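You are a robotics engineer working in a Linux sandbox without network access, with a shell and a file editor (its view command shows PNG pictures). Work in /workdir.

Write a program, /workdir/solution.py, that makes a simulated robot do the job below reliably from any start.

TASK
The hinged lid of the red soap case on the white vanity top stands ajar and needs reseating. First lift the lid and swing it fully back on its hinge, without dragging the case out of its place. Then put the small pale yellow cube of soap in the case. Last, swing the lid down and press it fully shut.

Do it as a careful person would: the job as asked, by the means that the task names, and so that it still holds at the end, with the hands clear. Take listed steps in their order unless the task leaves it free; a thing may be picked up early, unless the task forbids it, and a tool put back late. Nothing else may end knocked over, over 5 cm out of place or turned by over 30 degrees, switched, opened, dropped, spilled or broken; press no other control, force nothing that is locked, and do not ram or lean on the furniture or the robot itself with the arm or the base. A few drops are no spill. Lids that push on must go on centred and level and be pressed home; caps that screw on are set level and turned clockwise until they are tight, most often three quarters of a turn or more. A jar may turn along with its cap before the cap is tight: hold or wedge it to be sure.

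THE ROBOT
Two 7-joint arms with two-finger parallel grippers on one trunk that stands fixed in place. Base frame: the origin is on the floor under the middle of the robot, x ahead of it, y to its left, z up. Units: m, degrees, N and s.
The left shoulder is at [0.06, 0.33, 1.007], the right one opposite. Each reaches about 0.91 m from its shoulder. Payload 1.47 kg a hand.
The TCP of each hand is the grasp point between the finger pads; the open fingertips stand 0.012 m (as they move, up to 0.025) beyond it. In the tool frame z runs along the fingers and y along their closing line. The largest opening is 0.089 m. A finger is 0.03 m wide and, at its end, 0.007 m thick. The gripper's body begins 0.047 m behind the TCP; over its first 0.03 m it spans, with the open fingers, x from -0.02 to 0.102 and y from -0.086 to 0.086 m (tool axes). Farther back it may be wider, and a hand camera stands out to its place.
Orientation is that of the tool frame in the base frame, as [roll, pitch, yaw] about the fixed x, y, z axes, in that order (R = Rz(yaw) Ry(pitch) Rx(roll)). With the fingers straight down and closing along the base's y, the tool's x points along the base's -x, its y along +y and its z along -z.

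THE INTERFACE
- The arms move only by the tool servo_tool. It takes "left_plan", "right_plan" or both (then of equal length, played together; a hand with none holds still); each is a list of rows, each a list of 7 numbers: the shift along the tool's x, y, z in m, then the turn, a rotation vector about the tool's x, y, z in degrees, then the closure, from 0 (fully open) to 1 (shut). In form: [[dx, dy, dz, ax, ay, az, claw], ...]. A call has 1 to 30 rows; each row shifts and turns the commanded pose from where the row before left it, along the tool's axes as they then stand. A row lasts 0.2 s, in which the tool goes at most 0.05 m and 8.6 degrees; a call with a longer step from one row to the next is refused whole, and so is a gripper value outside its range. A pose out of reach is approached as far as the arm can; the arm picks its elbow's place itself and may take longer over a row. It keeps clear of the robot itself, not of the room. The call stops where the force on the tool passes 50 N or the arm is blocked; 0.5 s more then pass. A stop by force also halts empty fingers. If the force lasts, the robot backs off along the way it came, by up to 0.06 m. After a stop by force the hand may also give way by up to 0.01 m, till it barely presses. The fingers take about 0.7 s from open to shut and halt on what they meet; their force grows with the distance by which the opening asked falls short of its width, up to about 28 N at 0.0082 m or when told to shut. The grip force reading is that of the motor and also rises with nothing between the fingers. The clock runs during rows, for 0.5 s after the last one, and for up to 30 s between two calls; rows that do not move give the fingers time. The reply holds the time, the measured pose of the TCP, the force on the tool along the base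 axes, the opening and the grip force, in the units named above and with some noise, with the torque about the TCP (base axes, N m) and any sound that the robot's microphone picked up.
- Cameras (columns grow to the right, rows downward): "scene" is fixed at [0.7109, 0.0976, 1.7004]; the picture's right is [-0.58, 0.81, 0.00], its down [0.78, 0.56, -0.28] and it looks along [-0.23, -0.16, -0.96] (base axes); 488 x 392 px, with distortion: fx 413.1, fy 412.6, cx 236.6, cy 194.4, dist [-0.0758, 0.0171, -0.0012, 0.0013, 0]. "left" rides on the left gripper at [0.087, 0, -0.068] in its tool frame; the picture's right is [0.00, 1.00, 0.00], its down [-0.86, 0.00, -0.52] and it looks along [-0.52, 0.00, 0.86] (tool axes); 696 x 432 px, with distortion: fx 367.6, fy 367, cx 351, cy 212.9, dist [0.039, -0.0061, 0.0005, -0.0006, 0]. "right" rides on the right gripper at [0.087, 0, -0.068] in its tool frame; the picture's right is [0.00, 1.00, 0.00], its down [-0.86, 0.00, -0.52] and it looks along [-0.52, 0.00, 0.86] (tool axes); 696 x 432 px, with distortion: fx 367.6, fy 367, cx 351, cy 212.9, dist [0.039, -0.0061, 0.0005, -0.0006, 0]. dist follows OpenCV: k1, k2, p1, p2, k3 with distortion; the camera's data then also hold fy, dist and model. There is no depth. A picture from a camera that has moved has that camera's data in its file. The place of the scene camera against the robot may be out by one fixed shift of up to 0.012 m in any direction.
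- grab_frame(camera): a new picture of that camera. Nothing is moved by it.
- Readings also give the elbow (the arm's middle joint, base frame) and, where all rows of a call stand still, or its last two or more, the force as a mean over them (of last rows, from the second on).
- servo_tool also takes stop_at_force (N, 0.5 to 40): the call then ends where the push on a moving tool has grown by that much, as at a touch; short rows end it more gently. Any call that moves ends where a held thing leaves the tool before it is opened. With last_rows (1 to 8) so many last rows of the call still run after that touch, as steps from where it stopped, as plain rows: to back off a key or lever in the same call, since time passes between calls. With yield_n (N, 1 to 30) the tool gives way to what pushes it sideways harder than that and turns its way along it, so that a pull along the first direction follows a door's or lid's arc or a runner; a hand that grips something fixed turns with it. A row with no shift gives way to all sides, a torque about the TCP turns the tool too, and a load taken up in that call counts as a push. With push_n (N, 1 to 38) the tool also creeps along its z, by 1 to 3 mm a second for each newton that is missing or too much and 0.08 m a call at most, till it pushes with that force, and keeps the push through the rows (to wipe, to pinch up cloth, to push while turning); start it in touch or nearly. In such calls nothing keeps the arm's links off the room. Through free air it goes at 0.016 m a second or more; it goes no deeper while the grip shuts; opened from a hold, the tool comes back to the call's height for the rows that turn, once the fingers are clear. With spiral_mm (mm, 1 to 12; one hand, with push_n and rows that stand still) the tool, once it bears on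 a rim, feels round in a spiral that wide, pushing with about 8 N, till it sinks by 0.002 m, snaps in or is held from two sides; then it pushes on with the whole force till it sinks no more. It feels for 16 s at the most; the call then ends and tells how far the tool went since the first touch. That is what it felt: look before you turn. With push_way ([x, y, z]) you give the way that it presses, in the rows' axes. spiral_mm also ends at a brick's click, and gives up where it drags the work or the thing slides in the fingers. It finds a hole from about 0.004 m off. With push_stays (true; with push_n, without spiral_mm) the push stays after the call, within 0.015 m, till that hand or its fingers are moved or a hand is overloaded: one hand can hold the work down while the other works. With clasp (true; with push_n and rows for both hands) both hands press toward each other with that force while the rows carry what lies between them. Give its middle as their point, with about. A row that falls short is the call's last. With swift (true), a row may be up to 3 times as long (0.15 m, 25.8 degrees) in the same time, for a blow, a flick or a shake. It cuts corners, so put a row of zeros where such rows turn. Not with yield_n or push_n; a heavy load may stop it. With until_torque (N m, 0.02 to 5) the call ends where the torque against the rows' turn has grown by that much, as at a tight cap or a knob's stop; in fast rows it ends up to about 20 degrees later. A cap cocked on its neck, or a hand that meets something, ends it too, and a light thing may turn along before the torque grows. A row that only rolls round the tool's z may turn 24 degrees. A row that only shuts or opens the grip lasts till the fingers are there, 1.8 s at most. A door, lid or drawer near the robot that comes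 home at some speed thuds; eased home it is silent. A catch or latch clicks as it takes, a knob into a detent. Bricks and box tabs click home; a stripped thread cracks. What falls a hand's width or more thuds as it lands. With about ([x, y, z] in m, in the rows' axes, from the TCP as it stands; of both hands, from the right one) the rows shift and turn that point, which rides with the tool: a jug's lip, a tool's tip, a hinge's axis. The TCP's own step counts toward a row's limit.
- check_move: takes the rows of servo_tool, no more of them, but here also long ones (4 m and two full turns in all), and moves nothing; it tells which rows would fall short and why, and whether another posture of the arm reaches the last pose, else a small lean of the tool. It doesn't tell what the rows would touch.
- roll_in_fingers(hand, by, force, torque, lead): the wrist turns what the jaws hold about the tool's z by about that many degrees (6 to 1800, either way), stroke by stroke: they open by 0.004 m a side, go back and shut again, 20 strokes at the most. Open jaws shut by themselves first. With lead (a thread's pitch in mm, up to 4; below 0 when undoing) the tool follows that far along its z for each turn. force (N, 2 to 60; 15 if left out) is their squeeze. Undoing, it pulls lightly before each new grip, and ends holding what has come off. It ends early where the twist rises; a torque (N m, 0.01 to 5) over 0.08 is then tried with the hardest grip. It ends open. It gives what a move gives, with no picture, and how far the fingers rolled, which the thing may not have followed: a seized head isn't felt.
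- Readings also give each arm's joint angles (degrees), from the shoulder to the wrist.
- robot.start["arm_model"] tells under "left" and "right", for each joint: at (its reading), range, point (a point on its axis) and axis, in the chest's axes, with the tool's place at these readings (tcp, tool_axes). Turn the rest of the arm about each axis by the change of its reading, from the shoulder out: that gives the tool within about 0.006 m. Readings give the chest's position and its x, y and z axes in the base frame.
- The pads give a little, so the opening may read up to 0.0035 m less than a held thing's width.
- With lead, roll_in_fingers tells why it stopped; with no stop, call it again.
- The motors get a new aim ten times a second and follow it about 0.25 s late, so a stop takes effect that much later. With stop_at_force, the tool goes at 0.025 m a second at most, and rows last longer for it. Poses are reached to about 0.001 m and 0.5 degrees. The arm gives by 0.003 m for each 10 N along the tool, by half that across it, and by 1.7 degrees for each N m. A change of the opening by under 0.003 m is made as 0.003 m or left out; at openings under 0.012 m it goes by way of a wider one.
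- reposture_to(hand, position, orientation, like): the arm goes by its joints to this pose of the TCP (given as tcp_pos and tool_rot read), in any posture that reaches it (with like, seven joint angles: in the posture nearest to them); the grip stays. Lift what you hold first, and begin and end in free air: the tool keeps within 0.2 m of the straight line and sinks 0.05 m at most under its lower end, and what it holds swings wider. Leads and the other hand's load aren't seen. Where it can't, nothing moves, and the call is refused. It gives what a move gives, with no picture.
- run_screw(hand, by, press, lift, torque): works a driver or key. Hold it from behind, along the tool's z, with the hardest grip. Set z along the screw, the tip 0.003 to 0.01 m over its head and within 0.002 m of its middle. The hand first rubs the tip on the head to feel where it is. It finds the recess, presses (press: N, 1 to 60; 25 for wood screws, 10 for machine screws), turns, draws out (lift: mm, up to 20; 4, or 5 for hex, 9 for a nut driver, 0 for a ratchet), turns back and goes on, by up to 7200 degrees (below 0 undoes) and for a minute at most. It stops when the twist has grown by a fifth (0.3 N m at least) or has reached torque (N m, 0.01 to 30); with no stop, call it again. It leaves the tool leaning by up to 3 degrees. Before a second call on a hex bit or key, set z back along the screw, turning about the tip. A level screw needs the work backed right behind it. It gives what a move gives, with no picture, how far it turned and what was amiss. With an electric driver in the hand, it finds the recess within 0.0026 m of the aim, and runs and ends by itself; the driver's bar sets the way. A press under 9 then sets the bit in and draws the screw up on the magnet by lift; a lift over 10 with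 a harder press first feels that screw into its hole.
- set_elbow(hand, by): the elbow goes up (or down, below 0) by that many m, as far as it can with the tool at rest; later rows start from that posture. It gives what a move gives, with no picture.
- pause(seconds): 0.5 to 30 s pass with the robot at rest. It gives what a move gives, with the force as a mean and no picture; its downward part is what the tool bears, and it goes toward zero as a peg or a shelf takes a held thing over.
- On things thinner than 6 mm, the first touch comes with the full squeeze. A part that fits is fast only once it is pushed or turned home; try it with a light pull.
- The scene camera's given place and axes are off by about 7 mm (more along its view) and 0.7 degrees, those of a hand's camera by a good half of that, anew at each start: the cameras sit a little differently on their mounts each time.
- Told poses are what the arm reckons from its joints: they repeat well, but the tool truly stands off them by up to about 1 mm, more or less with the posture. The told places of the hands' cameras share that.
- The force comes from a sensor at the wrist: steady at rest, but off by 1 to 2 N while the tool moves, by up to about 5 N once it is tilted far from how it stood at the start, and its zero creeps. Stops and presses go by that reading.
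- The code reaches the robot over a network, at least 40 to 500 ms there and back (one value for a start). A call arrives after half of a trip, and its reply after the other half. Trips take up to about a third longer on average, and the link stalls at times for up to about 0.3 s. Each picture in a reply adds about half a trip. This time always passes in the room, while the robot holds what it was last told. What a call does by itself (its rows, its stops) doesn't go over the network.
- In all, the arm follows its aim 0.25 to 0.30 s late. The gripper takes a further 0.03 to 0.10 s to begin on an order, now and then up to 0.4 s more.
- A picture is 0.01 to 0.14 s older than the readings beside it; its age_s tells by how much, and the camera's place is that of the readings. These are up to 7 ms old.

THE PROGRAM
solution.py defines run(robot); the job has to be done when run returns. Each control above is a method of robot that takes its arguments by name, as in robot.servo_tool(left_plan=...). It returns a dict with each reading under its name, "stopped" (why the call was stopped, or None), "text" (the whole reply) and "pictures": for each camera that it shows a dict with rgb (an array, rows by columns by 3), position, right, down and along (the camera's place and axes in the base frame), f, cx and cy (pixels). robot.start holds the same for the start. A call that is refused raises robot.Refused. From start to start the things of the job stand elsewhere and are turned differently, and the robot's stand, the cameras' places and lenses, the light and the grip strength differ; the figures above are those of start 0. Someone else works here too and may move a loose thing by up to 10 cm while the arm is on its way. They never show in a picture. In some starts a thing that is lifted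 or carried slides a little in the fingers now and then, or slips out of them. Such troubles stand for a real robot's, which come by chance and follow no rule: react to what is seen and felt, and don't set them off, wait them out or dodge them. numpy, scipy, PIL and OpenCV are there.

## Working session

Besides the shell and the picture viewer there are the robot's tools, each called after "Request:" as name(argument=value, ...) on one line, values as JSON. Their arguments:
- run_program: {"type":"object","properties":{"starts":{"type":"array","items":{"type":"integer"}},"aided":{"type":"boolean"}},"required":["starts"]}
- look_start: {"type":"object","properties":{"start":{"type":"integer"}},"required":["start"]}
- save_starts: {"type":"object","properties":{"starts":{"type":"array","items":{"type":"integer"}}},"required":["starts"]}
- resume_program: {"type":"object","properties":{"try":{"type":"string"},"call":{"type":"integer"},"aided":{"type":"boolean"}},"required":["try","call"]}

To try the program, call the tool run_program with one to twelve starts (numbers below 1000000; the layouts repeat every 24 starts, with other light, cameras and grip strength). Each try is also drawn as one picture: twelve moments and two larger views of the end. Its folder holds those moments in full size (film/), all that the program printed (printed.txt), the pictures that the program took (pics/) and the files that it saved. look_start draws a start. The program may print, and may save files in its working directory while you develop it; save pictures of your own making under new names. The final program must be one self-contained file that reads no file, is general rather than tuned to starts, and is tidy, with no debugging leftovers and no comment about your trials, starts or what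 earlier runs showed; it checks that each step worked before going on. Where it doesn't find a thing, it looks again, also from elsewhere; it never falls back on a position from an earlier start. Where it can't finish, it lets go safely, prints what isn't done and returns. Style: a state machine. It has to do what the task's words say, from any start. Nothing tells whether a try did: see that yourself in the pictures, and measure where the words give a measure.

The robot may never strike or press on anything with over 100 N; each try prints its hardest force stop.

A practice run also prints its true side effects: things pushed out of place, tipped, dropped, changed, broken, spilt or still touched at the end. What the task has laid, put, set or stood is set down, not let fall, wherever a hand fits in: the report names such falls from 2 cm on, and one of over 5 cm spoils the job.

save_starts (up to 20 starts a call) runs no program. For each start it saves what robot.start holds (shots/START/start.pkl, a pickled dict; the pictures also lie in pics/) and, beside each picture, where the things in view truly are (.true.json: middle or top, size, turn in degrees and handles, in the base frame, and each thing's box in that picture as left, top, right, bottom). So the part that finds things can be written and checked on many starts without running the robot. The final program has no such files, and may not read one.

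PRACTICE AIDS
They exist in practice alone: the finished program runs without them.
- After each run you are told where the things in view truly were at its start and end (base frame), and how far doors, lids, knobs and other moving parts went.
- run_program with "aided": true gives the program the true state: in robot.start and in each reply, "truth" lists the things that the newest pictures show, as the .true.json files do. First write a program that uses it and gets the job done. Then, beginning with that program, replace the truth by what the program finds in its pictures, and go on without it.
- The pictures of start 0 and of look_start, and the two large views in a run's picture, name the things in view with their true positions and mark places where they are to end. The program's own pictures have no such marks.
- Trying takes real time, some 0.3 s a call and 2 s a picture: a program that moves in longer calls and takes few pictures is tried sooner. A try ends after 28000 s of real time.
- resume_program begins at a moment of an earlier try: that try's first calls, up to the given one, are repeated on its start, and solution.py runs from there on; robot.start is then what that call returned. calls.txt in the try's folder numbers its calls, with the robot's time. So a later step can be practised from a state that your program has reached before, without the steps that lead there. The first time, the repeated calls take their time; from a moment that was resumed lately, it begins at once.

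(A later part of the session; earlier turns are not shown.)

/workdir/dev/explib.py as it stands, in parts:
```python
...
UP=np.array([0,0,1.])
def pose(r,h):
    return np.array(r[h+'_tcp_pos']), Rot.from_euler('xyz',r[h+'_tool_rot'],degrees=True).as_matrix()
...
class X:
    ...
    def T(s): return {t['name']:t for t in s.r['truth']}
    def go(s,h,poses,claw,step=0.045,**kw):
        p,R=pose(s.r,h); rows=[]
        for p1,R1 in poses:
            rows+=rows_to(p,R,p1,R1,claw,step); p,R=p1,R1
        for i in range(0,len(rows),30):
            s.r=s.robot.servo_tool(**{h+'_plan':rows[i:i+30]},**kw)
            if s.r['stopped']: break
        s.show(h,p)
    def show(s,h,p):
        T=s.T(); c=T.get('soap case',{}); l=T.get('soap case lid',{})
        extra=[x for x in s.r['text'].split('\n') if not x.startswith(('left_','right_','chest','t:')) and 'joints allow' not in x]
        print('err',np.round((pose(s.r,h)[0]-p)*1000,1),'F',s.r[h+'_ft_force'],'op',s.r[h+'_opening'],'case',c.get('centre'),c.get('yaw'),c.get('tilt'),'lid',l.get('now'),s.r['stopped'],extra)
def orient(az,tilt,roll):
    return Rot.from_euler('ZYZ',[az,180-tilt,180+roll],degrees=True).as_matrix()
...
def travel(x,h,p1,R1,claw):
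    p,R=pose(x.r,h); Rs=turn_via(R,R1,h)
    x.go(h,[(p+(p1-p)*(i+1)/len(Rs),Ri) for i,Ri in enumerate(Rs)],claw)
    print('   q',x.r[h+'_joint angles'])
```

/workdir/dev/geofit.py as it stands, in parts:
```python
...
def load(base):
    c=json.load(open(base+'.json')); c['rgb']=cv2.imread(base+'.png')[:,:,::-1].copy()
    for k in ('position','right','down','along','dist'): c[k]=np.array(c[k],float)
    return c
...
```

Request:
resume_program(try="runs/006_start1", call=41, aided=true)

```text
start 1: the program ran to its end; ended at 94 s after 17 calls; force stops 0; side effects: soap case tipped; soap case was pushed out of place; picture: runs/007_start1/film.png
truly, at the start (base frame, m): soap case lid middle [0.562, 0.035, 0.875], turned to 29.8 degrees (shut 0.0, open 130.0); soap cube middle [0.615, 0.15, 0.832], turned 30.0 degrees; soap case middle [0.561, 0.028, 0.836], turned -11.0 degrees; drinking glass middle [0.569, 0.29, 0.868], turned -90.0 degrees
truly, at the end (base frame, m): soap case lid middle [0.557, 0.04, 0.829], turned to 126.7 degrees (shut 0.0, open 130.0); soap cube middle [0.615, 0.15, 0.832], turned 30.0 degrees; soap case middle [0.57, -0.024, 0.857], turned 11.0 degrees; mosquito mat middle [0.749, 0.07, 0.822], turned -75.0 degrees; mosquito mat middle [0.749, 0.12, 0.822], turned -90.0 degrees; drinking glass middle [0.569, 0.29, 0.868], turned -90.0 degrees; hair roller middle [0.689, 0.25, 0.851], turned -90.0 degrees; vaporiser switch middle [0.836, 0.1, 0.84], turned to -9.0 degrees (shut -9.0, open 9.0); hair roller middle [0.689, 0.31, 0.851], turned -90.0 degrees; roller heater switch middle [0.794, 0.215, 0.845], turned to -9.0 degrees (shut -9.0, open 9.0); hair dryer middle [0.749, -0.27, 0.852], turned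 -90.0 degrees; hair dryer switch middle [0.744, -0.312, 0.872], turned to -9.0 degrees (shut -9.0, open 9.0); battery charger middle [0.871, -0.04, 0.856], turned -90.0 degrees; mosquito vaporiser middle [0.887, 0.1, 0.842], turned -90.0 degrees; vanity top right drawer middle [0.732, -0.151, 0.66], slid to 0.0 (shut 0.0, open 0.362); roller heater middle [0.849, 0.27, 0.845], turned -90.0 degrees
truly, parts that move: soap case lid turns from 0 (shut) to 130 (open) degrees: 29.8 at the start, 29.8 to 130 on the way, 126.7 at the end; roller heater switch turns from -9 (shut) to 9 (open) degrees: -9 at the start, -9 to -9 on the way, -9 at the end; vaporiser switch turns from -9 (shut) to 9 (open) degrees: -9 at the start, -9 to -9 on the way, -9 at the end; hair dryer switch turns from -9 (shut) to 9 (open) degrees: -9 at the start, -9 to -9 on the way, -9 at the end; vanity top right drawer slides from 0 (shut) to 362 (open) mm: 0 at the start, 0 to 0 on the way, 0 at the end
err [0.4 0.1 1.3] F [-0.2, 0.1, 0.1] op 0.0889 case [0.561, 0.027, 0.836] -10.0 0 lid 130.0 None []
   q [69.2, -35.5, -43.5, 127.3, -30.1, 72.7, 37.0]
err [0.5 0.7 0.3] F [0.6, 0.1, -0.1] op 0.0 case [0.561, 0.027, 0.836] -10.0 0 lid 130.0 None []
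   q [131.5, -67.6, -74.7, 97.7, -54.5, 90.4, -44.2]
err [ 0.9 -0.4 -0.2] F [0.6, -0.1, -0.1] op 0.0 case [0.561, 0.027, 0.836] -10.0 0 lid 130.0 None []
err [-0.3 -0.4  0.2] F [0.4, 0.1, -0.3] op 0.0 case [0.56, 0.026, 0.836] -10.0 0 lid 130.0 None []
     130
err [0.1 0.2 0.4] F [0.6, 0.0, 0.1] op 0.0 case [0.56, 0.016, 0.836] -7.0 0 lid 129.8 None []
     120
err [-0.1  0.2 -0.3] F [0.4, -0.2, 0.0] op 0.0 case [0.56, 0.01, 0.836] -6.0 0 lid 129.7 None []
     110
err [0.2 0.1 0. ] F [0.5, 0.0, 0.0] op 0.0 case [0.56, 0.008, 0.836] -5.0 0 lid 129.8 None []
     100
err [-0.5 -0.4  0.2] F [0.4, 0.0, -0.2] op 0.0 case [0.56, 0.008, 0.836] -5.0 0 lid 129.8 None []
     90
err [ 0.2  0.7 -0.1] F [0.3, 0.0, 0.3] op 0.0 case [0.561, 0.004, 0.836] -4.0 0 lid 130.0 None []
     80
err [ 0.7 -0.9 -0.2] F [0.7, 0.0, 0.0] op 0.0 case [0.561, -0.007, 0.837] -3.0 1 lid 130.0 None []
     70
err [-0.6  0.4  0.4] F [0.4, 0.0, 0.0] op 0.0 case [0.563, -0.018, 0.838] 1.0 4 lid 130.0 None []
     60
err [ 0.4 -0.3 -0.3] F [0.7, -0.1, 0.2] op 0.0 case [0.566, -0.033, 0.841] 3.0 9 lid 130.0 None []
     50
err [-0.4 -0.3 -0.5] F [0.5, 0.1, 0.2] op 0.0 case [0.571, -0.045, 0.844] 8.0 14 lid 130.0 None []
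     40
err [ 0.1 -0.   1. ] F [0.6, 0.2, -0.1] op 0.0 case [0.575, -0.052, 0.846] 11.0 19 lid 130.0 None []
     30
err [-0.  -0.  -0.1] F [0.4, 0.0, 0.0] op 0.0 case [0.57, -0.024, 0.857] 11.0 58 lid 126.7 None []
     20
err [-0.6  0.7  0.4] F [0.4, 0.1, -0.5] op 0.0 case [0.57, -0.024, 0.857] 11.0 59 lid 126.7 None []
err [-0.6  0.7 60.4] F [0.4, 0.1, -0.5] op 0.0 case [0.57, -0.024, 0.857] 11.0 59 lid 126.7 None []
```

```bash
cd /workdir; cat > dev/e3.py <<'EOF'
def run(robot):
    x=X(robot); T=x.T(); h='left'
    c=np.array(T['soap case']['centre']); yaw=T['soap case']['yaw']
    f=np.array([np.sin(np.radians(yaw)),-np.cos(np.radians(yaw)),0]); a=np.cross(UP,f)
    H=c-0.034*f; H[2]=0.853
    Rh=orient(yaw+90,35,90)
    E=H+0.056*f+0.052*a-0.001*UP
    low=min([Rh@[0,s*0.007,0.0245] for s in(-1,1)],key=lambda v:v[2])
    ph=E-low
    travel(x,'right',ph+[0,0,0.11]+0.03*f,Rh,1)
    x.go('right',[(ph+0.006*UP+0.02*f,Rh),(ph+0.006*UP,Rh)],1,0.02)
    x.r=robot.servo_tool(right_plan=[[0,0,0,0,0,0,1]]*8,push_n=6,push_way=[float(v) for v in Rh.T@-UP],push_stays=True); x.show('right',ph)
    th=15; s=0.012; Rr=0.068
    R=orient(yaw-90,th,0)
    def tcp(phi):
        q=np.radians(phi); rad=np.cos(q)*f+np.sin(q)*UP; m=np.cos(q)*UP-np.sin(q)*f
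        E=H-0.028*a+0.010*m+(Rr*rad+s*R[:,2] if phi>90+th else (Rr-s)*rad)
        return E-R@[0.015 if phi>th else -0.015,0,0.0245]
    p0=tcp(133)-0.006*f
    travel(x,h,p0+[0,0,0.1],R,1)
    x.go(h,[(p0,R)],1,0.02)
    for e in range(130,39,-10):
        x.go(h,[(tcp(b),R) for b in np.arange(e+7.5,e-0.1,-2.5) if b<=133],1); print('    ',e,x.r['right_ft_force'])
    x.go('right',[(ph+0.004*UP,Rh),(ph+0.006*UP+0.03*f,Rh),(ph+0.1*UP+0.1*f,Rh)],1,0.02)
    for e in range(30,19,-10):
        x.go(h,[(tcp(b),R) for b in np.arange(e+7.5,e-0.1,-2.5) if b<=133],1); print('    ',e)
    p,_=pose(x.r,h)
    R=orient(yaw-90,th,0)
    low=R@[-0.015,0,0.0245]
    top=H+0.052*f+0.010*UP
    x.go(h,[(p+0.02*UP,R),(top-low+0.04*UP,R)],1)
    for d in [20,15,10,8,6,5,4,3,2,1,0,-1,-2,-3,-4]:
        x.go(h,[(top-low+d*0.001*UP,R)],1,0.002); print('    d',d)
    x.go(h,[(top-low+0.06*UP,R)],1,0.02)
    x.r=robot.pause(seconds=2);x.show(h,p)
    robot.grab_frame(camera=h)
    travel(x,h,np.array([0.45,0.3,1.05]),orient(0,0,0),1)
    for yw,tl in [(90,20),(180,0),(0,10)]:
        R1=orient(yw,tl,0); al=R1@[-0.52,0,0.856]
        p1=c+[0,0,0.01]-al*0.18-R1@[0.087,0,-0.068]; p1[2]=max(p1[2],0.94)
        travel(x,'right',p1,R1,0); robot.grab_frame(camera='right')
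    R1=orient(90,90+31,0)
    travel(x,'right',np.array([0.45,-0.1,1.1]),orient(90,60,0),0)
    travel(x,'right',np.array([0.45,-0.05,1.12]),R1,0)
    for az,cl in[(0,1),(0,0),(-90,0),(-90,0.7),(-90,1),(90,1)]:
        travel(x,'left',np.array([0.45,0.2,1.03]),orient(az,0,0),cl); x.r=robot.pause(seconds=0.5); robot.grab_frame(camera='right'); print(az,cl,x.r['left_tcp_pos'],x.r['left_tool_rot'],x.r['left_opening'],x.r['left_joint angles'])
EOF
cat dev/explib.py dev/e3.py > solution.py
```

```text
(no output)
```

Request:
resume_program(try="runs/006_start1", call=41, aided=true)

```text
start 1: the program ran to its end; ended at 173 s after 64 calls; force stops 0; side effects: none; picture: runs/008_start1/film.png
truly, at the start (base frame, m): soap case lid middle [0.562, 0.035, 0.875], turned to 29.8 degrees (shut 0.0, open 130.0); soap cube middle [0.615, 0.15, 0.832], turned 30.0 degrees; soap case middle [0.561, 0.028, 0.836], turned -11.0 degrees; drinking glass middle [0.569, 0.29, 0.868], turned -90.0 degrees
truly, at the end (base frame, m): soap case lid middle [0.563, 0.029, 0.858], turned to -0.0 degrees (shut 0.0, open 130.0); soap cube middle [0.615, 0.15, 0.832], turned 30.0 degrees; soap case middle [0.563, 0.03, 0.836], turned -10.0 degrees; drinking glass middle [0.569, 0.29, 0.868], turned -90.0 degrees; hair roller middle [0.689, 0.25, 0.851], turned -90.0 degrees; hair roller middle [0.689, 0.31, 0.851], turned -90.0 degrees; brush head middle [0.678, 0.47, 1.032], turned to -0.0 degrees (shut 0.0, open 360.0); toothbrush button middle [0.674, 0.47, 0.91], slid to -0.0 (shut 0.0, open 0.003); mosquito mat middle [0.749, 0.12, 0.822], turned -90.0 degrees; mosquito mat middle [0.749, 0.07, 0.822], turned -75.0 degrees; electric toothbrush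 middle [0.689, 0.47, 0.93], turned -90.0 degrees; roller heater switch middle [0.794, 0.215, 0.845], turned to -9.0 degrees (shut -9.0, open 9.0); tissue wad middle [0.557, 0.523, 0.834], turned -89.0 degrees; vaporiser switch middle [0.836, 0.1, 0.84], turned to -9.0 degrees (shut -9.0, open 9.0); hair dryer middle [0.749, -0.27, 0.852], turned -90.0 degrees; roller heater middle [0.849, 0.27, 0.845], turned -90.0 degrees
truly, parts that move: soap case lid turns from 0 (shut) to 130 (open) degrees: 29.8 at the start, -0 to 130 on the way, -0 at the end; vaporiser switch turns from -9 (shut) to 9 (open) degrees: -9 at the start, -9 to -9 on the way, -9 at the end; roller heater switch turns from -9 (shut) to 9 (open) degrees: -9 at the start, -9 to -9 on the way, -9 at the end; vanity top right drawer slides from 0 (shut) to 362 (open) mm: 0 at the start, 0 to 0 on the way, 0 at the end; hair dryer switch turns from -9 (shut) to 9 (open) degrees: -9 at the start, -9 to -9 on the way, -9 at the end; brush head turns from 0 (shut) to 360 (open) degrees: -0 at the start, -0 to -0 on the way, -0 at the end; toothbrush button slides from 0 (shut) to 3 (open) mm: -0 at the start, -0 to -0 on the way, -0 at the end
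e [0.563, 0.03, 0.836] -10.0 0 lid -0.0 None []
err [ 0.6  0.9 -0.9] F [0.0, 0.2, 0.1] op 0.0 case [0.563, 0.03, 0.836] -10.0 0 lid -0.0 None []
   q [92.2, -52.7, -58.2, 117.3, -42.5, 95.1, 43.0]
err [ 0.3 -0.3 -0.6] F [0.2, 0.0, -0.5] op 0.0889 case [0.563, 0.03, 0.836] -10.0 0 lid -0.0 None []
   q [44.7, 21.1, -19.3, 98.7, 30.2, 55.6, -78.6]
err [0.1 0.7 0.7] F [0.0, 0.1, -0.1] op 0.0889 case [0.563, 0.03, 0.836] -10.0 0 lid -0.0 None []
   q [43.2, 29.0, -9.5, 82.5, 4.7, 68.9, -146.9]
err [-0.1 -0.1  0. ] F [-0.2, 0.1, -0.2] op 0.0889 case [0.563, 0.03, 0.836] -10.0 0 lid -0.0 None []
   q [73.3, 28.5, -43.5, 94.1, 16.6, 57.2, 26.5]
err [-1.9  0.3 -0.6] F [0.0, 0.5, -0.6] op 0.0889 case [0.563, 0.03, 0.836] -10.0 0 lid -0.0 None []
   q [70.6, -31.4, -52.8, 131.6, 40.2, 53.5, -93.3]
err [ 1.  -0.7 -0.2] F [-1.3, 1.8, -0.9] op 0.0889 case [0.563, 0.03, 0.836] -10.0 0 lid -0.0 None []
   q [109.8, -68.3, -89.1, 137.0, 78.5, 52.3, -148.6]
err [-0.2 -0.7 -0.1] F [0.3, 0.2, 0.4] op 0.0 case [0.563, 0.03, 0.836] -10.0 0 lid -0.0 None []
   q [104.6, -44.6, -63.2, 117.3, -38.8, 87.5, 52.0]
0 1 [0.4497, 0.1995, 1.0299] [-180.0, 0.1, 0.0] 0.0 [104.5, -44.7, -63.2, 117.4, -38.8, 87.5, 52.0]
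err [ 0.1  0.7 -0.1] F [0.1, -0.1, 0.3] op 0.0889 case [0.563, 0.03, 0.836] -10.0 0 lid -0.0 None []
   q [104.5, -44.7, -63.2, 117.3, -38.9, 87.5, 51.9]
0 0 [0.45, 0.2006, 1.0299] [-180.0, 0.1, 0.0] 0.0889 [104.5, -44.7, -63.2, 117.3, -38.9, 87.5, 51.9]
err [-0.6  0.7  0. ] F [0.0, 0.1, 0.2] op 0.0889 case [0.563, 0.03, 0.836] -10.0 0 lid -0.0 None []
   q [116.3, -62.7, -60.7, 115.8, -52.5, 100.8, -27.0]
-90 0 [0.4494, 0.2007, 1.0299] [-179.6, 0.0, -89.9] 0.0889 [116.3, -62.6, -60.8, 115.8, -52.5, 100.8, -26.9]
err [ 0.7  0.1 -0.1] F [0.0, 0.2, 0.1] op 0.0263 case [0.563, 0.03, 0.836] -10.0 0 lid -0.0 None []
   q [116.7, -62.2, -61.1, 115.3, -52.2, 101.0, -27.0]
-90 0.7 [0.4507, 0.2001, 1.0299] [-179.9, 0.2, -89.9] 0.0263 [116.7, -62.3, -61.1, 115.3, -52.2, 101.0, -27.0]
err [-0.1 -0.8 -0.2] F [0.2, 0.0, 0.1] op 0.0 case [0.563, 0.03, 0.836] -10.0 0 lid -0.0 None []
   q [116.7, -62.5, -61.1, 115.2, -52.0, 100.8, -27.0]
-90 1 [0.4499, 0.1992, 1.0298] [179.8, -0.2, -89.9] 0.0 [116.7, -62.5, -61.1, 115.2, -52.0, 100.8, -27.0]
err [-0.4 -1.  -0.3] F [0.1, 0.2, 0.0] op 0.0 case [0.563, 0.03, 0.836] -10.0 0 lid -0.0 None []
   q [86.8, -27.0, -56.7, 119.2, -22.8, 77.6, 128.2]
90 1 [0.4496, 0.1995, 1.0297] [-179.9, 0.0, 89.9] 0.0 [86.7, -27.1, -56.6, 119.2, -22.9, 77.6, 128.2]
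```

```bash
cd /workdir; head -66 runs/008_start1/printed.txt | cut -c1-250 | paste -sd' ' | sed 's/err/\nerr/g'; ls runs/008_start1/pics/*.png | tail -10; python3 -c "
import cv2,numpy as np,glob
fs=sorted(glob.glob('runs/008_start1/pics/*_right.png'))
ims=[cv2.imread(f) for f in fs]
ims=[np.clip(255*(i/255.)**0.6,0,255).astype(np.uint8) for i in ims]
a=[cv2.resize(i[0:432,130:570],None,fx=1.4,fy=1.4,interpolation=cv2.INTER_CUBIC) for i in ims[-6:]]
cv2.imwrite('view/a.png',np.vstack([np.hstack(a[3*r:3*r+3]) for r in range(2)]))
"
```

```text
err [-0.  -0.8  1.1] F [0.4, 0.2, 0.0] op 0.0 case [0.561, 0.027, 0.836] -10.0 0 lid 130.0 None []    q [45.4, 17.5, -29.9, 101.6, 49.5, 55.7, 1.3] 
err [-0.7 -0.5 -1.4] F [0.1, -0.2, 0.0] op 0.0 case [0.561, 0.027, 0.836] -10.0 0 lid 130.0 None [] 
err [ 0.2  0.4 -2.5] F [-0.8, 0.3, 6.0] op 0.0 case [0.561, 0.027, 0.837] -10.0 1 lid 130.0 None [] 
err [-0.1  0.1  0.1] F [0.4, 0.0, -0.1] op 0.0 case [0.561, 0.027, 0.836] -10.0 0 lid 130.0 None []    q [131.3, -68.2, -74.2, 98.3, -55.2, 90.3, -43.6] 
err [-0.1 -0.7  0.4] F [0.3, -0.1, 0.1] op 0.0 case [0.561, 0.027, 0.836] -10.0 0 lid 130.0 None [] 
err [-0.   0.6 -0.2] F [0.5, 0.0, -0.2] op 0.0 case [0.561, 0.027, 0.836] -10.0 0 lid 129.6 None []      130 [-0.3, 0.2, 5.7] 
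err [ 0.4 -0.4  0.5] F [0.7, -0.1, -0.2] op 0.0 case [0.561, 0.027, 0.836] -10.0 0 lid 118.5 None []      120 [-0.2, 0.1, 5.9] 
err [-0.5  0.   0. ] F [0.6, 0.0, 0.0] op 0.0 case [0.561, 0.027, 0.836] -10.0 0 lid 109.0 None []      110 [-0.3, 0.3, 5.6] 
err [ 0.4  0.4 -0.3] F [0.5, 0.3, -0.5] op 0.0 case [0.561, 0.027, 0.836] -10.0 0 lid 99.2 None []      100 [0.1, 0.4, 5.4] 
err [-0.1 -0.2  0. ] F [0.4, 0.1, -0.2] op 0.0 case [0.561, 0.027, 0.836] -10.0 0 lid 87.9 None []      90 [-0.1, 0.4, 5.7] 
err [-0.2 -0.7 -0.4] F [0.9, 0.2, 0.0] op 0.0 case [0.561, 0.027, 0.836] -10.0 0 lid 77.9 None []      80 [0.3, 0.7, 5.4] 
err [ 0.3  0.8 -0.1] F [0.6, 0.0, -0.2] op 0.0 case [0.561, 0.027, 0.836] -10.0 0 lid 69.8 None []      70 [0.0, 0.4, 5.6] 
err [-0.6 -0.8  0.7] F [0.4, 0.1, -0.1] op 0.0 case [0.561, 0.027, 0.836] -10.0 0 lid 58.3 None []      60 [0.0, 0.4, 5.6] 
err [0.2 0.1 0.3] F [0.6, 0.1, -0.1] op 0.0 case [0.561, 0.027, 0.836] -10.0 0 lid 49.1 None []      50 [-0.3, 0.3, 5.7] 
err [ 0.7  0.1 -0.2] F [0.3, -0.1, -0.1] op 0.0 case [0.561, 0.027, 0.836] -10.0 0 lid 39.0 None []      40 [-0.1, 0.3, 5.7] 
err [-1.7  0.3 -4.2] F [0.4, 0.2, -0.8] op 0.0 case [0.561, 0.025, 0.836] -11.0 0 lid 39.0 None [] 
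err [-1.  -0.2 -0.1] F [0.7, -0.1, -0.1] op 0.0 case [0.561, 0.025, 0.836] -11.0 0 lid 29.2 None []      30 
err [ 0.4 -0.2 -1.2] F [0.4, -0.7, -0.3] op 0.0 case [0.561, 0.025, 0.836] -11.0 0 lid 18.4 None []      20 
err [0.6 1.5 1.1] F [0.9, 0.1, 0.2] op 0.0 case [0.561, 0.025, 0.836] -11.0 0 lid 18.4 None [] 
err [-0.2 -0.4  0.2] F [0.6, -0.5, 0.0] op 0.0 case [0.561, 0.025, 0.836] -11.0 0 lid 18.4 None []     d 20 
err [-0.3 -0.6 -0. ] F [0.4, 0.0, 0.0] op 0.0 case [0.561, 0.025, 0.836] -11.0 0 lid 14.4 None []     d 15 
err [0.5 0.4 0.5] F [0.5, -0.3, 0.1] op 0.0 case [0.561, 0.025, 0.836] -11.0 0 lid 10.2 None []     d 10 
err [ 0.  -0.3 -0.2] F [0.3, 0.0, -0.1] op 0.0 case [0.561, 0.025, 0.836] -11.0 0 lid 7.4 None []     d 8 
err [ 0.1  1.1 -0.7] F [0.2, -0.4, 0.1] op 0.0 case [0.561, 0.025, 0.836] -11.0 0 lid 3.2 None []     d 6 
err [ 0.2 -0.5  0.6] F [0.6, -0.4, -0.2] op 0.0 case [0.561, 0.025, 0.836] -11.0 0 lid 3.1 None []     d 5 
err [-0.6  0.3  0.3] F [0.7, -0.3, 0.0] op 0.0 case [0.561, 0.025, 0.836] -11.0 0 lid 3.1 None []     d 4 
err [ 1.2 -0.   0.2] F [0.7, 0.3, 1.2] op 0.0 case [0.562, 0.025, 0.836] -11.0 0 lid 2.8 None []     d 3 
err [-0.7 -0.5  1.2] F [1.0, -0.2, 2.3] op 0.0 case [0.56, 0.024, 0.836] -11.0 0 lid 2.7 None []     d 2 
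err [-0.7 -0.5  1.7] F [0.0, -0.5, 5.0] op 0.0 case [0.56, 0.024, 0.836] -11.0 0 lid 2.3 None []     d 1 
err [-0.8 -0.6  0.9] F [-0.8, -1.7, 6.5] op 0.0 case [0.56, 0.024, 0.836] -11.0 0 lid 0.5 None ['heard: click']     d 0 
err [-1.  -1.   1.6] F [-1.5, -2.4, 8.8] op 0.0 case [0.56, 0.024, 0.836] -11.0 0 lid -0.0 None []     d -1 
err [-0.3 -0.8  2.4] F [-2.7, -2.5, 11.8] op 0.0 case [0.561, 0.024, 0.836] -11.0 0 lid -0.0 None []     d -2 
err [-0.2 -0.7  3.4] F [-4.0, -2.2, 16.1] op 0.0 case [0.561, 0.024, 0.836] -11.0 0 lid -0.0 None []     d -3 
err [-0.2 -0.6  4.3] F [-6.1, -1.2, 23.3] op 0.0 case [0.561, 0.024, 0.836] -11.0 0 lid -0.0 None []     d -4 
err [  2.8   4.5 -15.7] F [0.9, -0.1, -0.3] op 0.0 case [0.563, 0.03, 0.836] -10.0 0 lid -0.0 None [] 
err [ 24.3 -31.9  34.8] F [0.5, -0.2, -0.3] op 0.0 case [0.563, 0.03, 0.836] -10.0 0 lid -0.0 None [] 
err [ 0.6  0.9 -0.9] F [0.0, 0.2, 0.1] op 0.0 case [0.563, 0.03, 0.836] -10.0 0 lid -0.0 None []
runs/008_start1/pics/099_left.png
runs/008_start1/pics/103_right.png
runs/008_start1/pics/105_right.png
runs/008_start1/pics/108_right.png
runs/008_start1/pics/114_right.png
runs/008_start1/pics/117_right.png
runs/008_start1/pics/121_right.png
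runs/008_start1/pics/124_right.png
runs/008_start1/pics/128_right.png
runs/008_start1/pics/131_right.png
```

View /workdir/view/a.png

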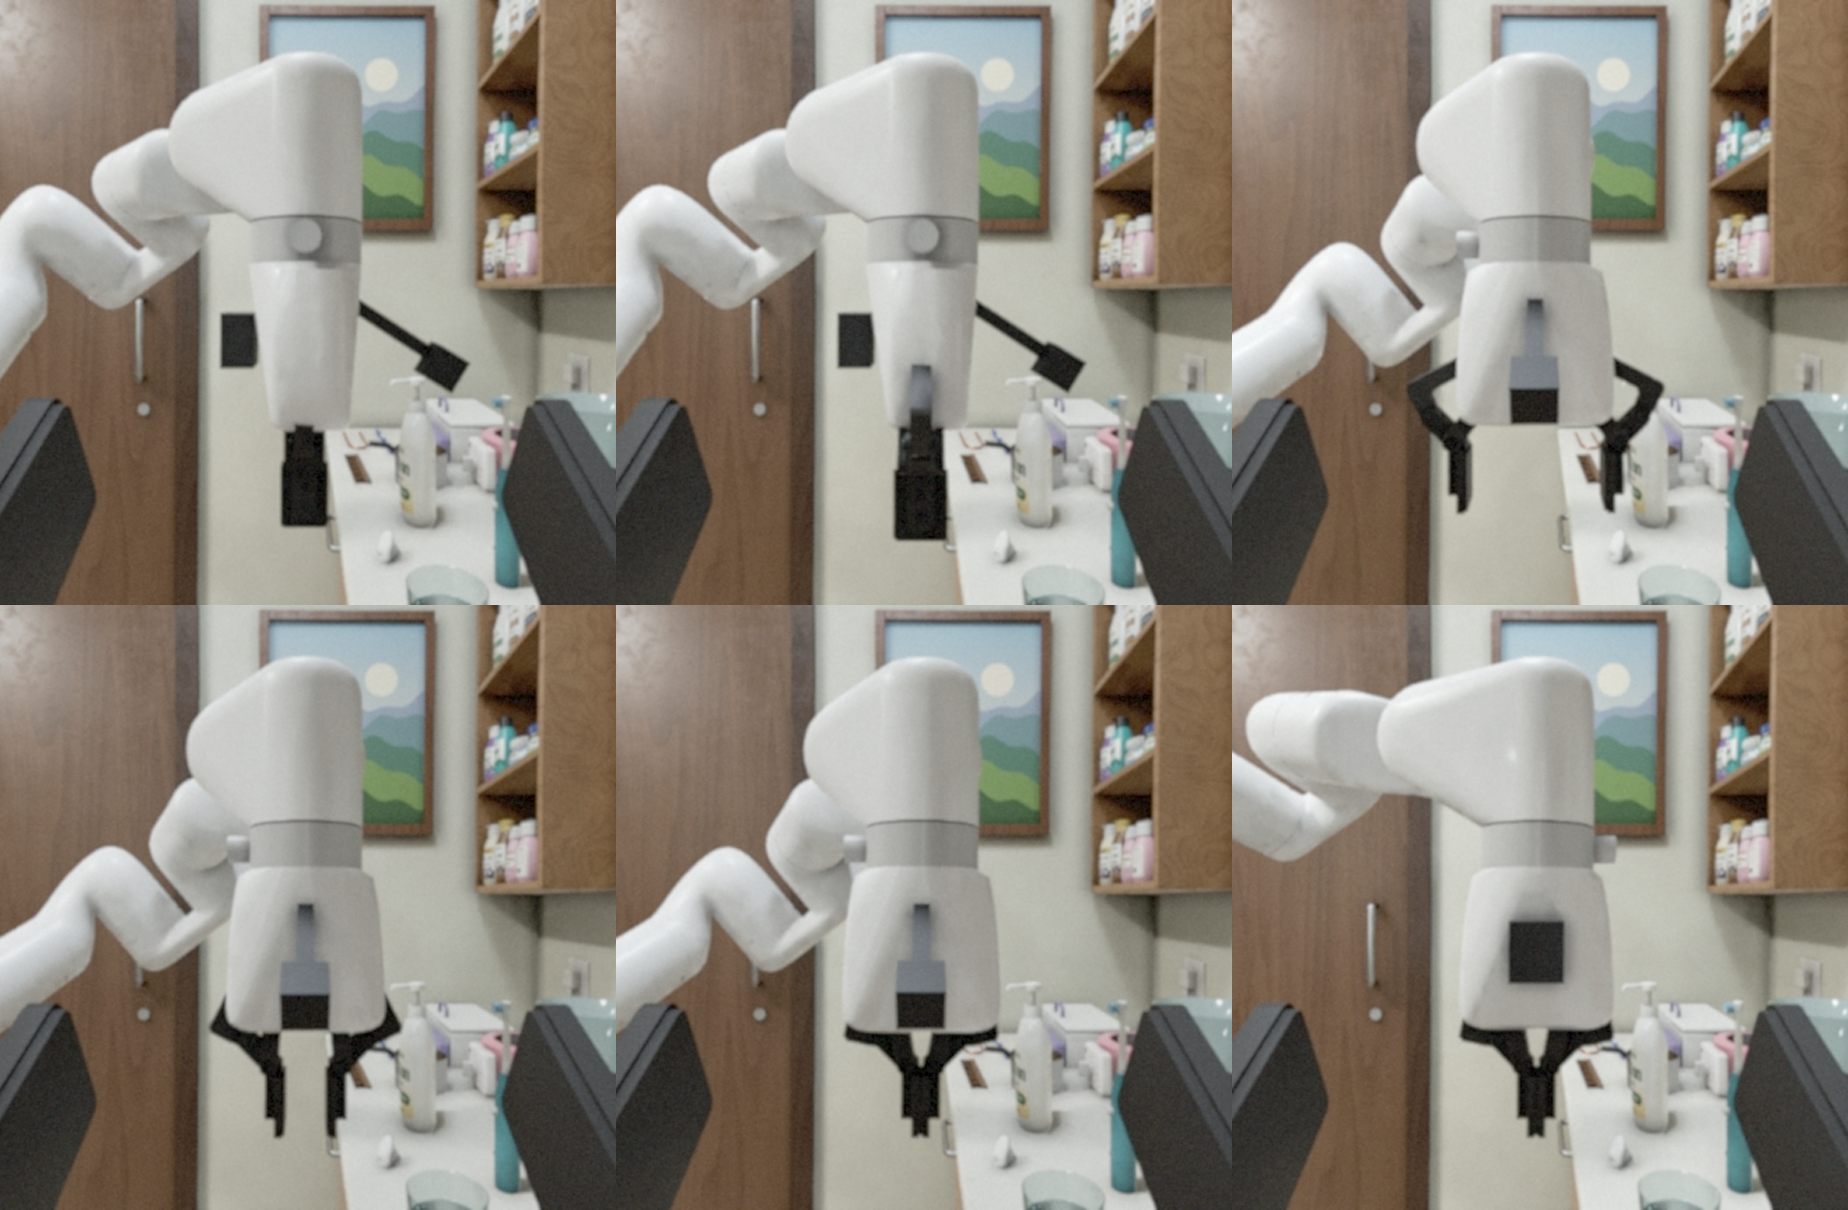

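```bash
cd /workdir; cat > dev/handview.py <<'EOF'
import sys;sys.path.insert(0,'dev')
from geofit import load
import numpy as np,cv2
from scipy.spatial.transform import Rotation as Rot
V=[('114',[0.4497,0.1995,1.0299],[-180,0.1,0],0),('121',[0.4494,0.2007,1.0299],[-179.6,0,-89.9],1),('124',[0.4507,0.2001,1.0299],[-179.9,0.2,-89.9],1),('128',[0.4499,0.1992,1.0298],[179.8,-0.2,-89.9],1)]
out=[];S=4
for n,p,e,ax in V:
    c=load(f'runs/008_start1/pics/{n}_right');R=Rot.from_euler('xyz',e,degrees=True).as_matrix()
    lo,hi=(-70,120) if ax==0 else (-20,100)
    u,v=np.meshgrid(np.arange(lo,hi,1/S),np.arange(-190,40,1/S))
    P=np.zeros(u.shape+(3,));P[...,ax]=u/1000;P[...,2]=v/1000
    W=P.reshape(-1,3)@R.T+p
    q=(W-c['position'])@np.array([c['right'],c['down'],c['along']]).T
    K=np.array([[c['f'],0,c['cx']],[0,c['fy'],c['cy']],[0,0,1]])
    px=cv2.projectPoints(q,np.zeros(3),np.zeros(3),K,c['dist'])[0].reshape(u.shape+(2,)).astype(np.float32)
    im=cv2.remap((255*(c['rgb'][:,:,::-1]/255.)**0.55).astype(np.uint8),px,None,cv2.INTER_CUBIC)
    for g in range(lo,hi,10):
        cv2.line(im,((g-lo)*S,0),((g-lo)*S,2000),(0,0,255) if g%50==0 else (255,200,0),1); cv2.putText(im,str(g),((g-lo)*S,12),0,0.4,(0,0,0),1)
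    for g in range(-190,40,10):
        cv2.line(im,(0,(g+190)*S),(2000,(g+190)*S),(0,0,255) if g%50==0 else (255,200,0),1); cv2.putText(im,str(g),(0,(g+190)*S),0,0.4,(0,0,0),1)
    out.append(im)
cv2.imwrite('view/a.png',np.hstack(out))
EOF
python3 dev/handview.py
```

```text
(no output)
```

View /workdir/view/a.png

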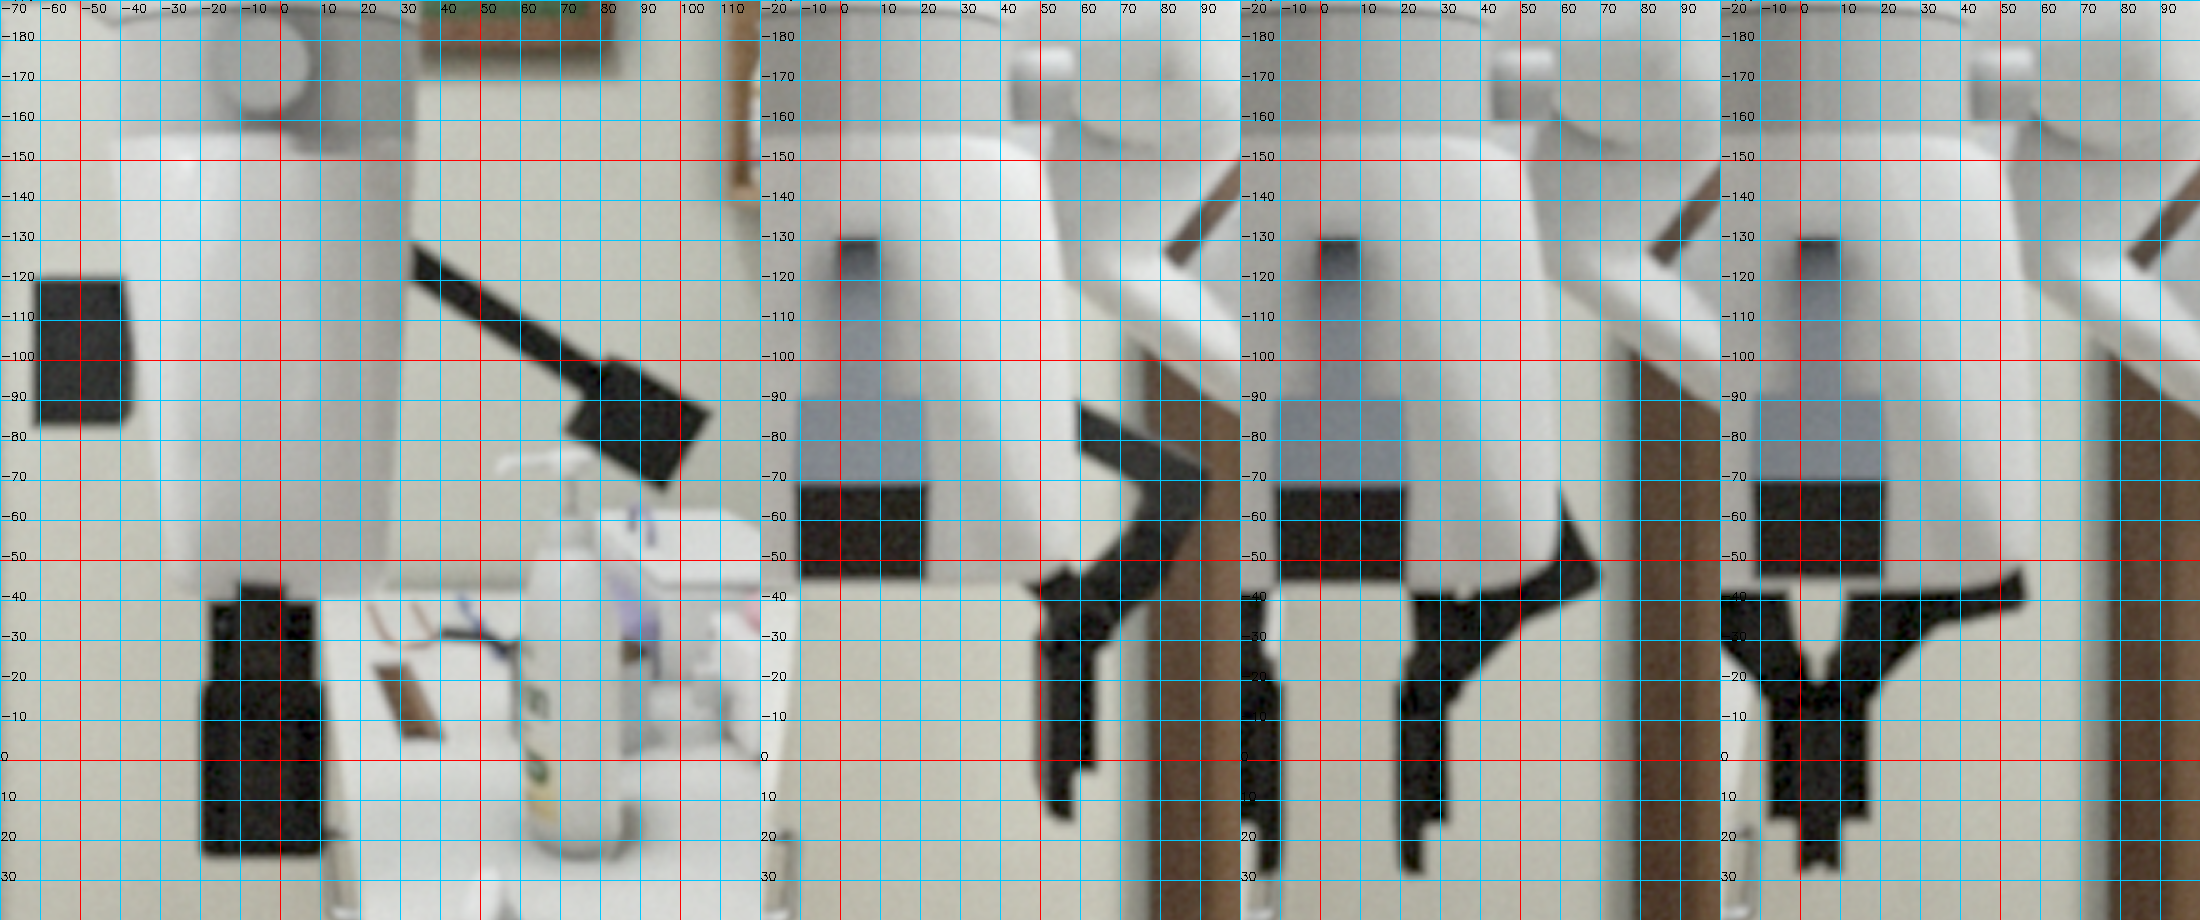

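```bash
cd /workdir; cat > dev/colours.py <<'EOF'
import json,cv2,numpy as np,pickle
def proj(c,P):
    q=(np.atleast_2d(P)-c['position'])@np.array([c['right'],c['down'],c['along']]).T
    K=np.array([[c['f'],0,c['cx']],[0,c['fy'],c['cy']],[0,0,1]])
    return cv2.projectPoints(q,np.zeros(3),np.zeros(3),K,c['dist'])[0][:,0]
for s in range(0,24):
    d=pickle.load(open(f'shots/{s}/start.pkl','rb'))
    line=f'{s:2d}'
    for cam in ['scene','right']:
        c=d['pictures'][cam]; im=c['rgb']
        T={t['name']:t for t in json.load(open(f'shots/{s}/pics/000_{cam}.true.json'))['things']}
        line+=f' |{cam[0]} f{c["f"]:.0f}'
        for n in ['soap case lid','soap cube']:
            if 'box' not in T.get(n,{}): continue
            l,t,r,b=T[n]['box']; u,v=(l+r)//2,(t+b)//2
            line+=' %s%s'%(n[-3:],np.median(im[v-2:v+3,u-2:u+3].reshape(-1,3),0).astype(int))
            if n=='soap cube': line+=' top%s'%np.median(im[max(t-12,0):b+12,max(l-12,0):r+12].reshape(-1,3),0).astype(int)
    print(line)
EOF
python3 dev/colours.py
```

```text
 0 |s f413 lid[155  36  33] ube[210 201 150] top[191 188 175] |r f368 lid[158  39  37] ube[195 184 137] top[162 156 142]
 1 |s f493 lid[137  34  32] ube[186 189 149] top[176 182 178] |r f368 lid[156  47  44] ube[204 199 149] top[194 196 183]
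 2 |s f493 lid[169  40  38] ube[196 183 136] top[162 152 139] |r f368 lid[10  7  6] ube[190 184 136] top[163 163 151]
 3 |s f493 lid[179  57  54] ube[209 203 158] top[189 187 173] |r f368 lid[187  84  80] ube[239 231 178] top[217 214 195]
 4 |s f434 lid[134  35  35] ube[215 202 160] top[202 193 184] |r f368 lid[117  21  19] ube[203 196 157] top[181 178 169]
 5 |s f434 lid[135  26  25] ube[192 181 140] top[171 164 158] |r f368 lid[109  26  25] ube[150 151 122] top[130 133 127]
 6 |s f493 lid[170  42  39] ube[215 208 170] top[202 199 191] |r f368 lid[190  51  46] ube[228 216 175] top[214 206 198]
 7 |s f493 lid[191  61  57] ube[225 218 180] top[208 206 196] |r f368 lid[203  67  59] ube[230 213 171] top[219 207 191]
 8 |s f493 lid[155  40  37] ube[196 192 148] top[188 189 184] |r f368 lid[199  54  48] ube[220 196 146] top[205 187 172]
 9 |s f444 lid[137  30  26] ube[210 197 159] top[198 188 178] |r f368 lid[144  43  39] ube[220 213 174] top[204 201 189]
10 |s f392 lid[170  40  33] ube[212 192 147] top[199 183 168] |r f368 lid[188  56  49] ube[215 206 161] top[200 193 176]
11 |s f493 lid[178  43  41] ube[206 195 143] top[194 190 178] |r f368 lid[185  44  40] ube[210 198 155] top[196 188 176]
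12 |s f485 lid[154  44  41] ube[170 170 135] top[146 148 139] |r f368 lid[187  60  55] ube[192 183 138] top[169 166 148]
13 |s f493 lid[170  51  46] ube[203 193 143] top[180 174 158] |r f368 lid[150  45  40] ube[154 138  92] top[156 147 130]
14 |s f422 lid[141  36  36] ube[201 195 153] top[177 177 172] |r f368 lid[139  30  29] ube[158 149 107] top[150 144 129]
15 |s f440 lid[135  30  25] ube[199 195 141] top[215 220 216] |r f368 lid[162  39  35] ube[218 207 156] top[200 195 180]
16 |s f493 lid[197  52  46] ube[231 213 151] top[216 203 181] |r f368 lid[182  53  50] ube[205 199 160] top[189 185 173]
17 |s f466 lid[150  49  51] ube[187 183 142] top[248 252 254] |r f368 lid[138  30  29] ube[187 185 141] top[174 176 174]
18 |s f471 lid[148  29  25] ube[221 212 165] top[206 202 189] |r f368 lid[162  43  38] ube[239 230 180] top[211 207 192]
19 |s f493 lid[159  37  34] ube[198 194 155] top[172 170 157] |r f368 lid[160  44  41] ube[198 203 163] top[179 187 175]
20 |s f493 lid[130  32  31] ube[181 183 161] top[172 177 176] |r f368 lid[157  62  59] ube[193 184 145] top[185 180 169]
21 |s f438 lid[129  27  25] ube[179 169 126] top[165 161 154] |r f368 lid[146  57  51] ube[150 135  96] top[168 160 148]
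22 |s f453 lid[145  36  33] ube[201 196 149] top[192 192 186] |r f368 lid[167  52  51] ube[193 178 126] top[198 192 183]
23 |s f493 lid[185  54  53] ube[215 210 175] top[201 201 199] |r f368 lid[212  72  69] ube[242 240 200] top[220 220 208]
```

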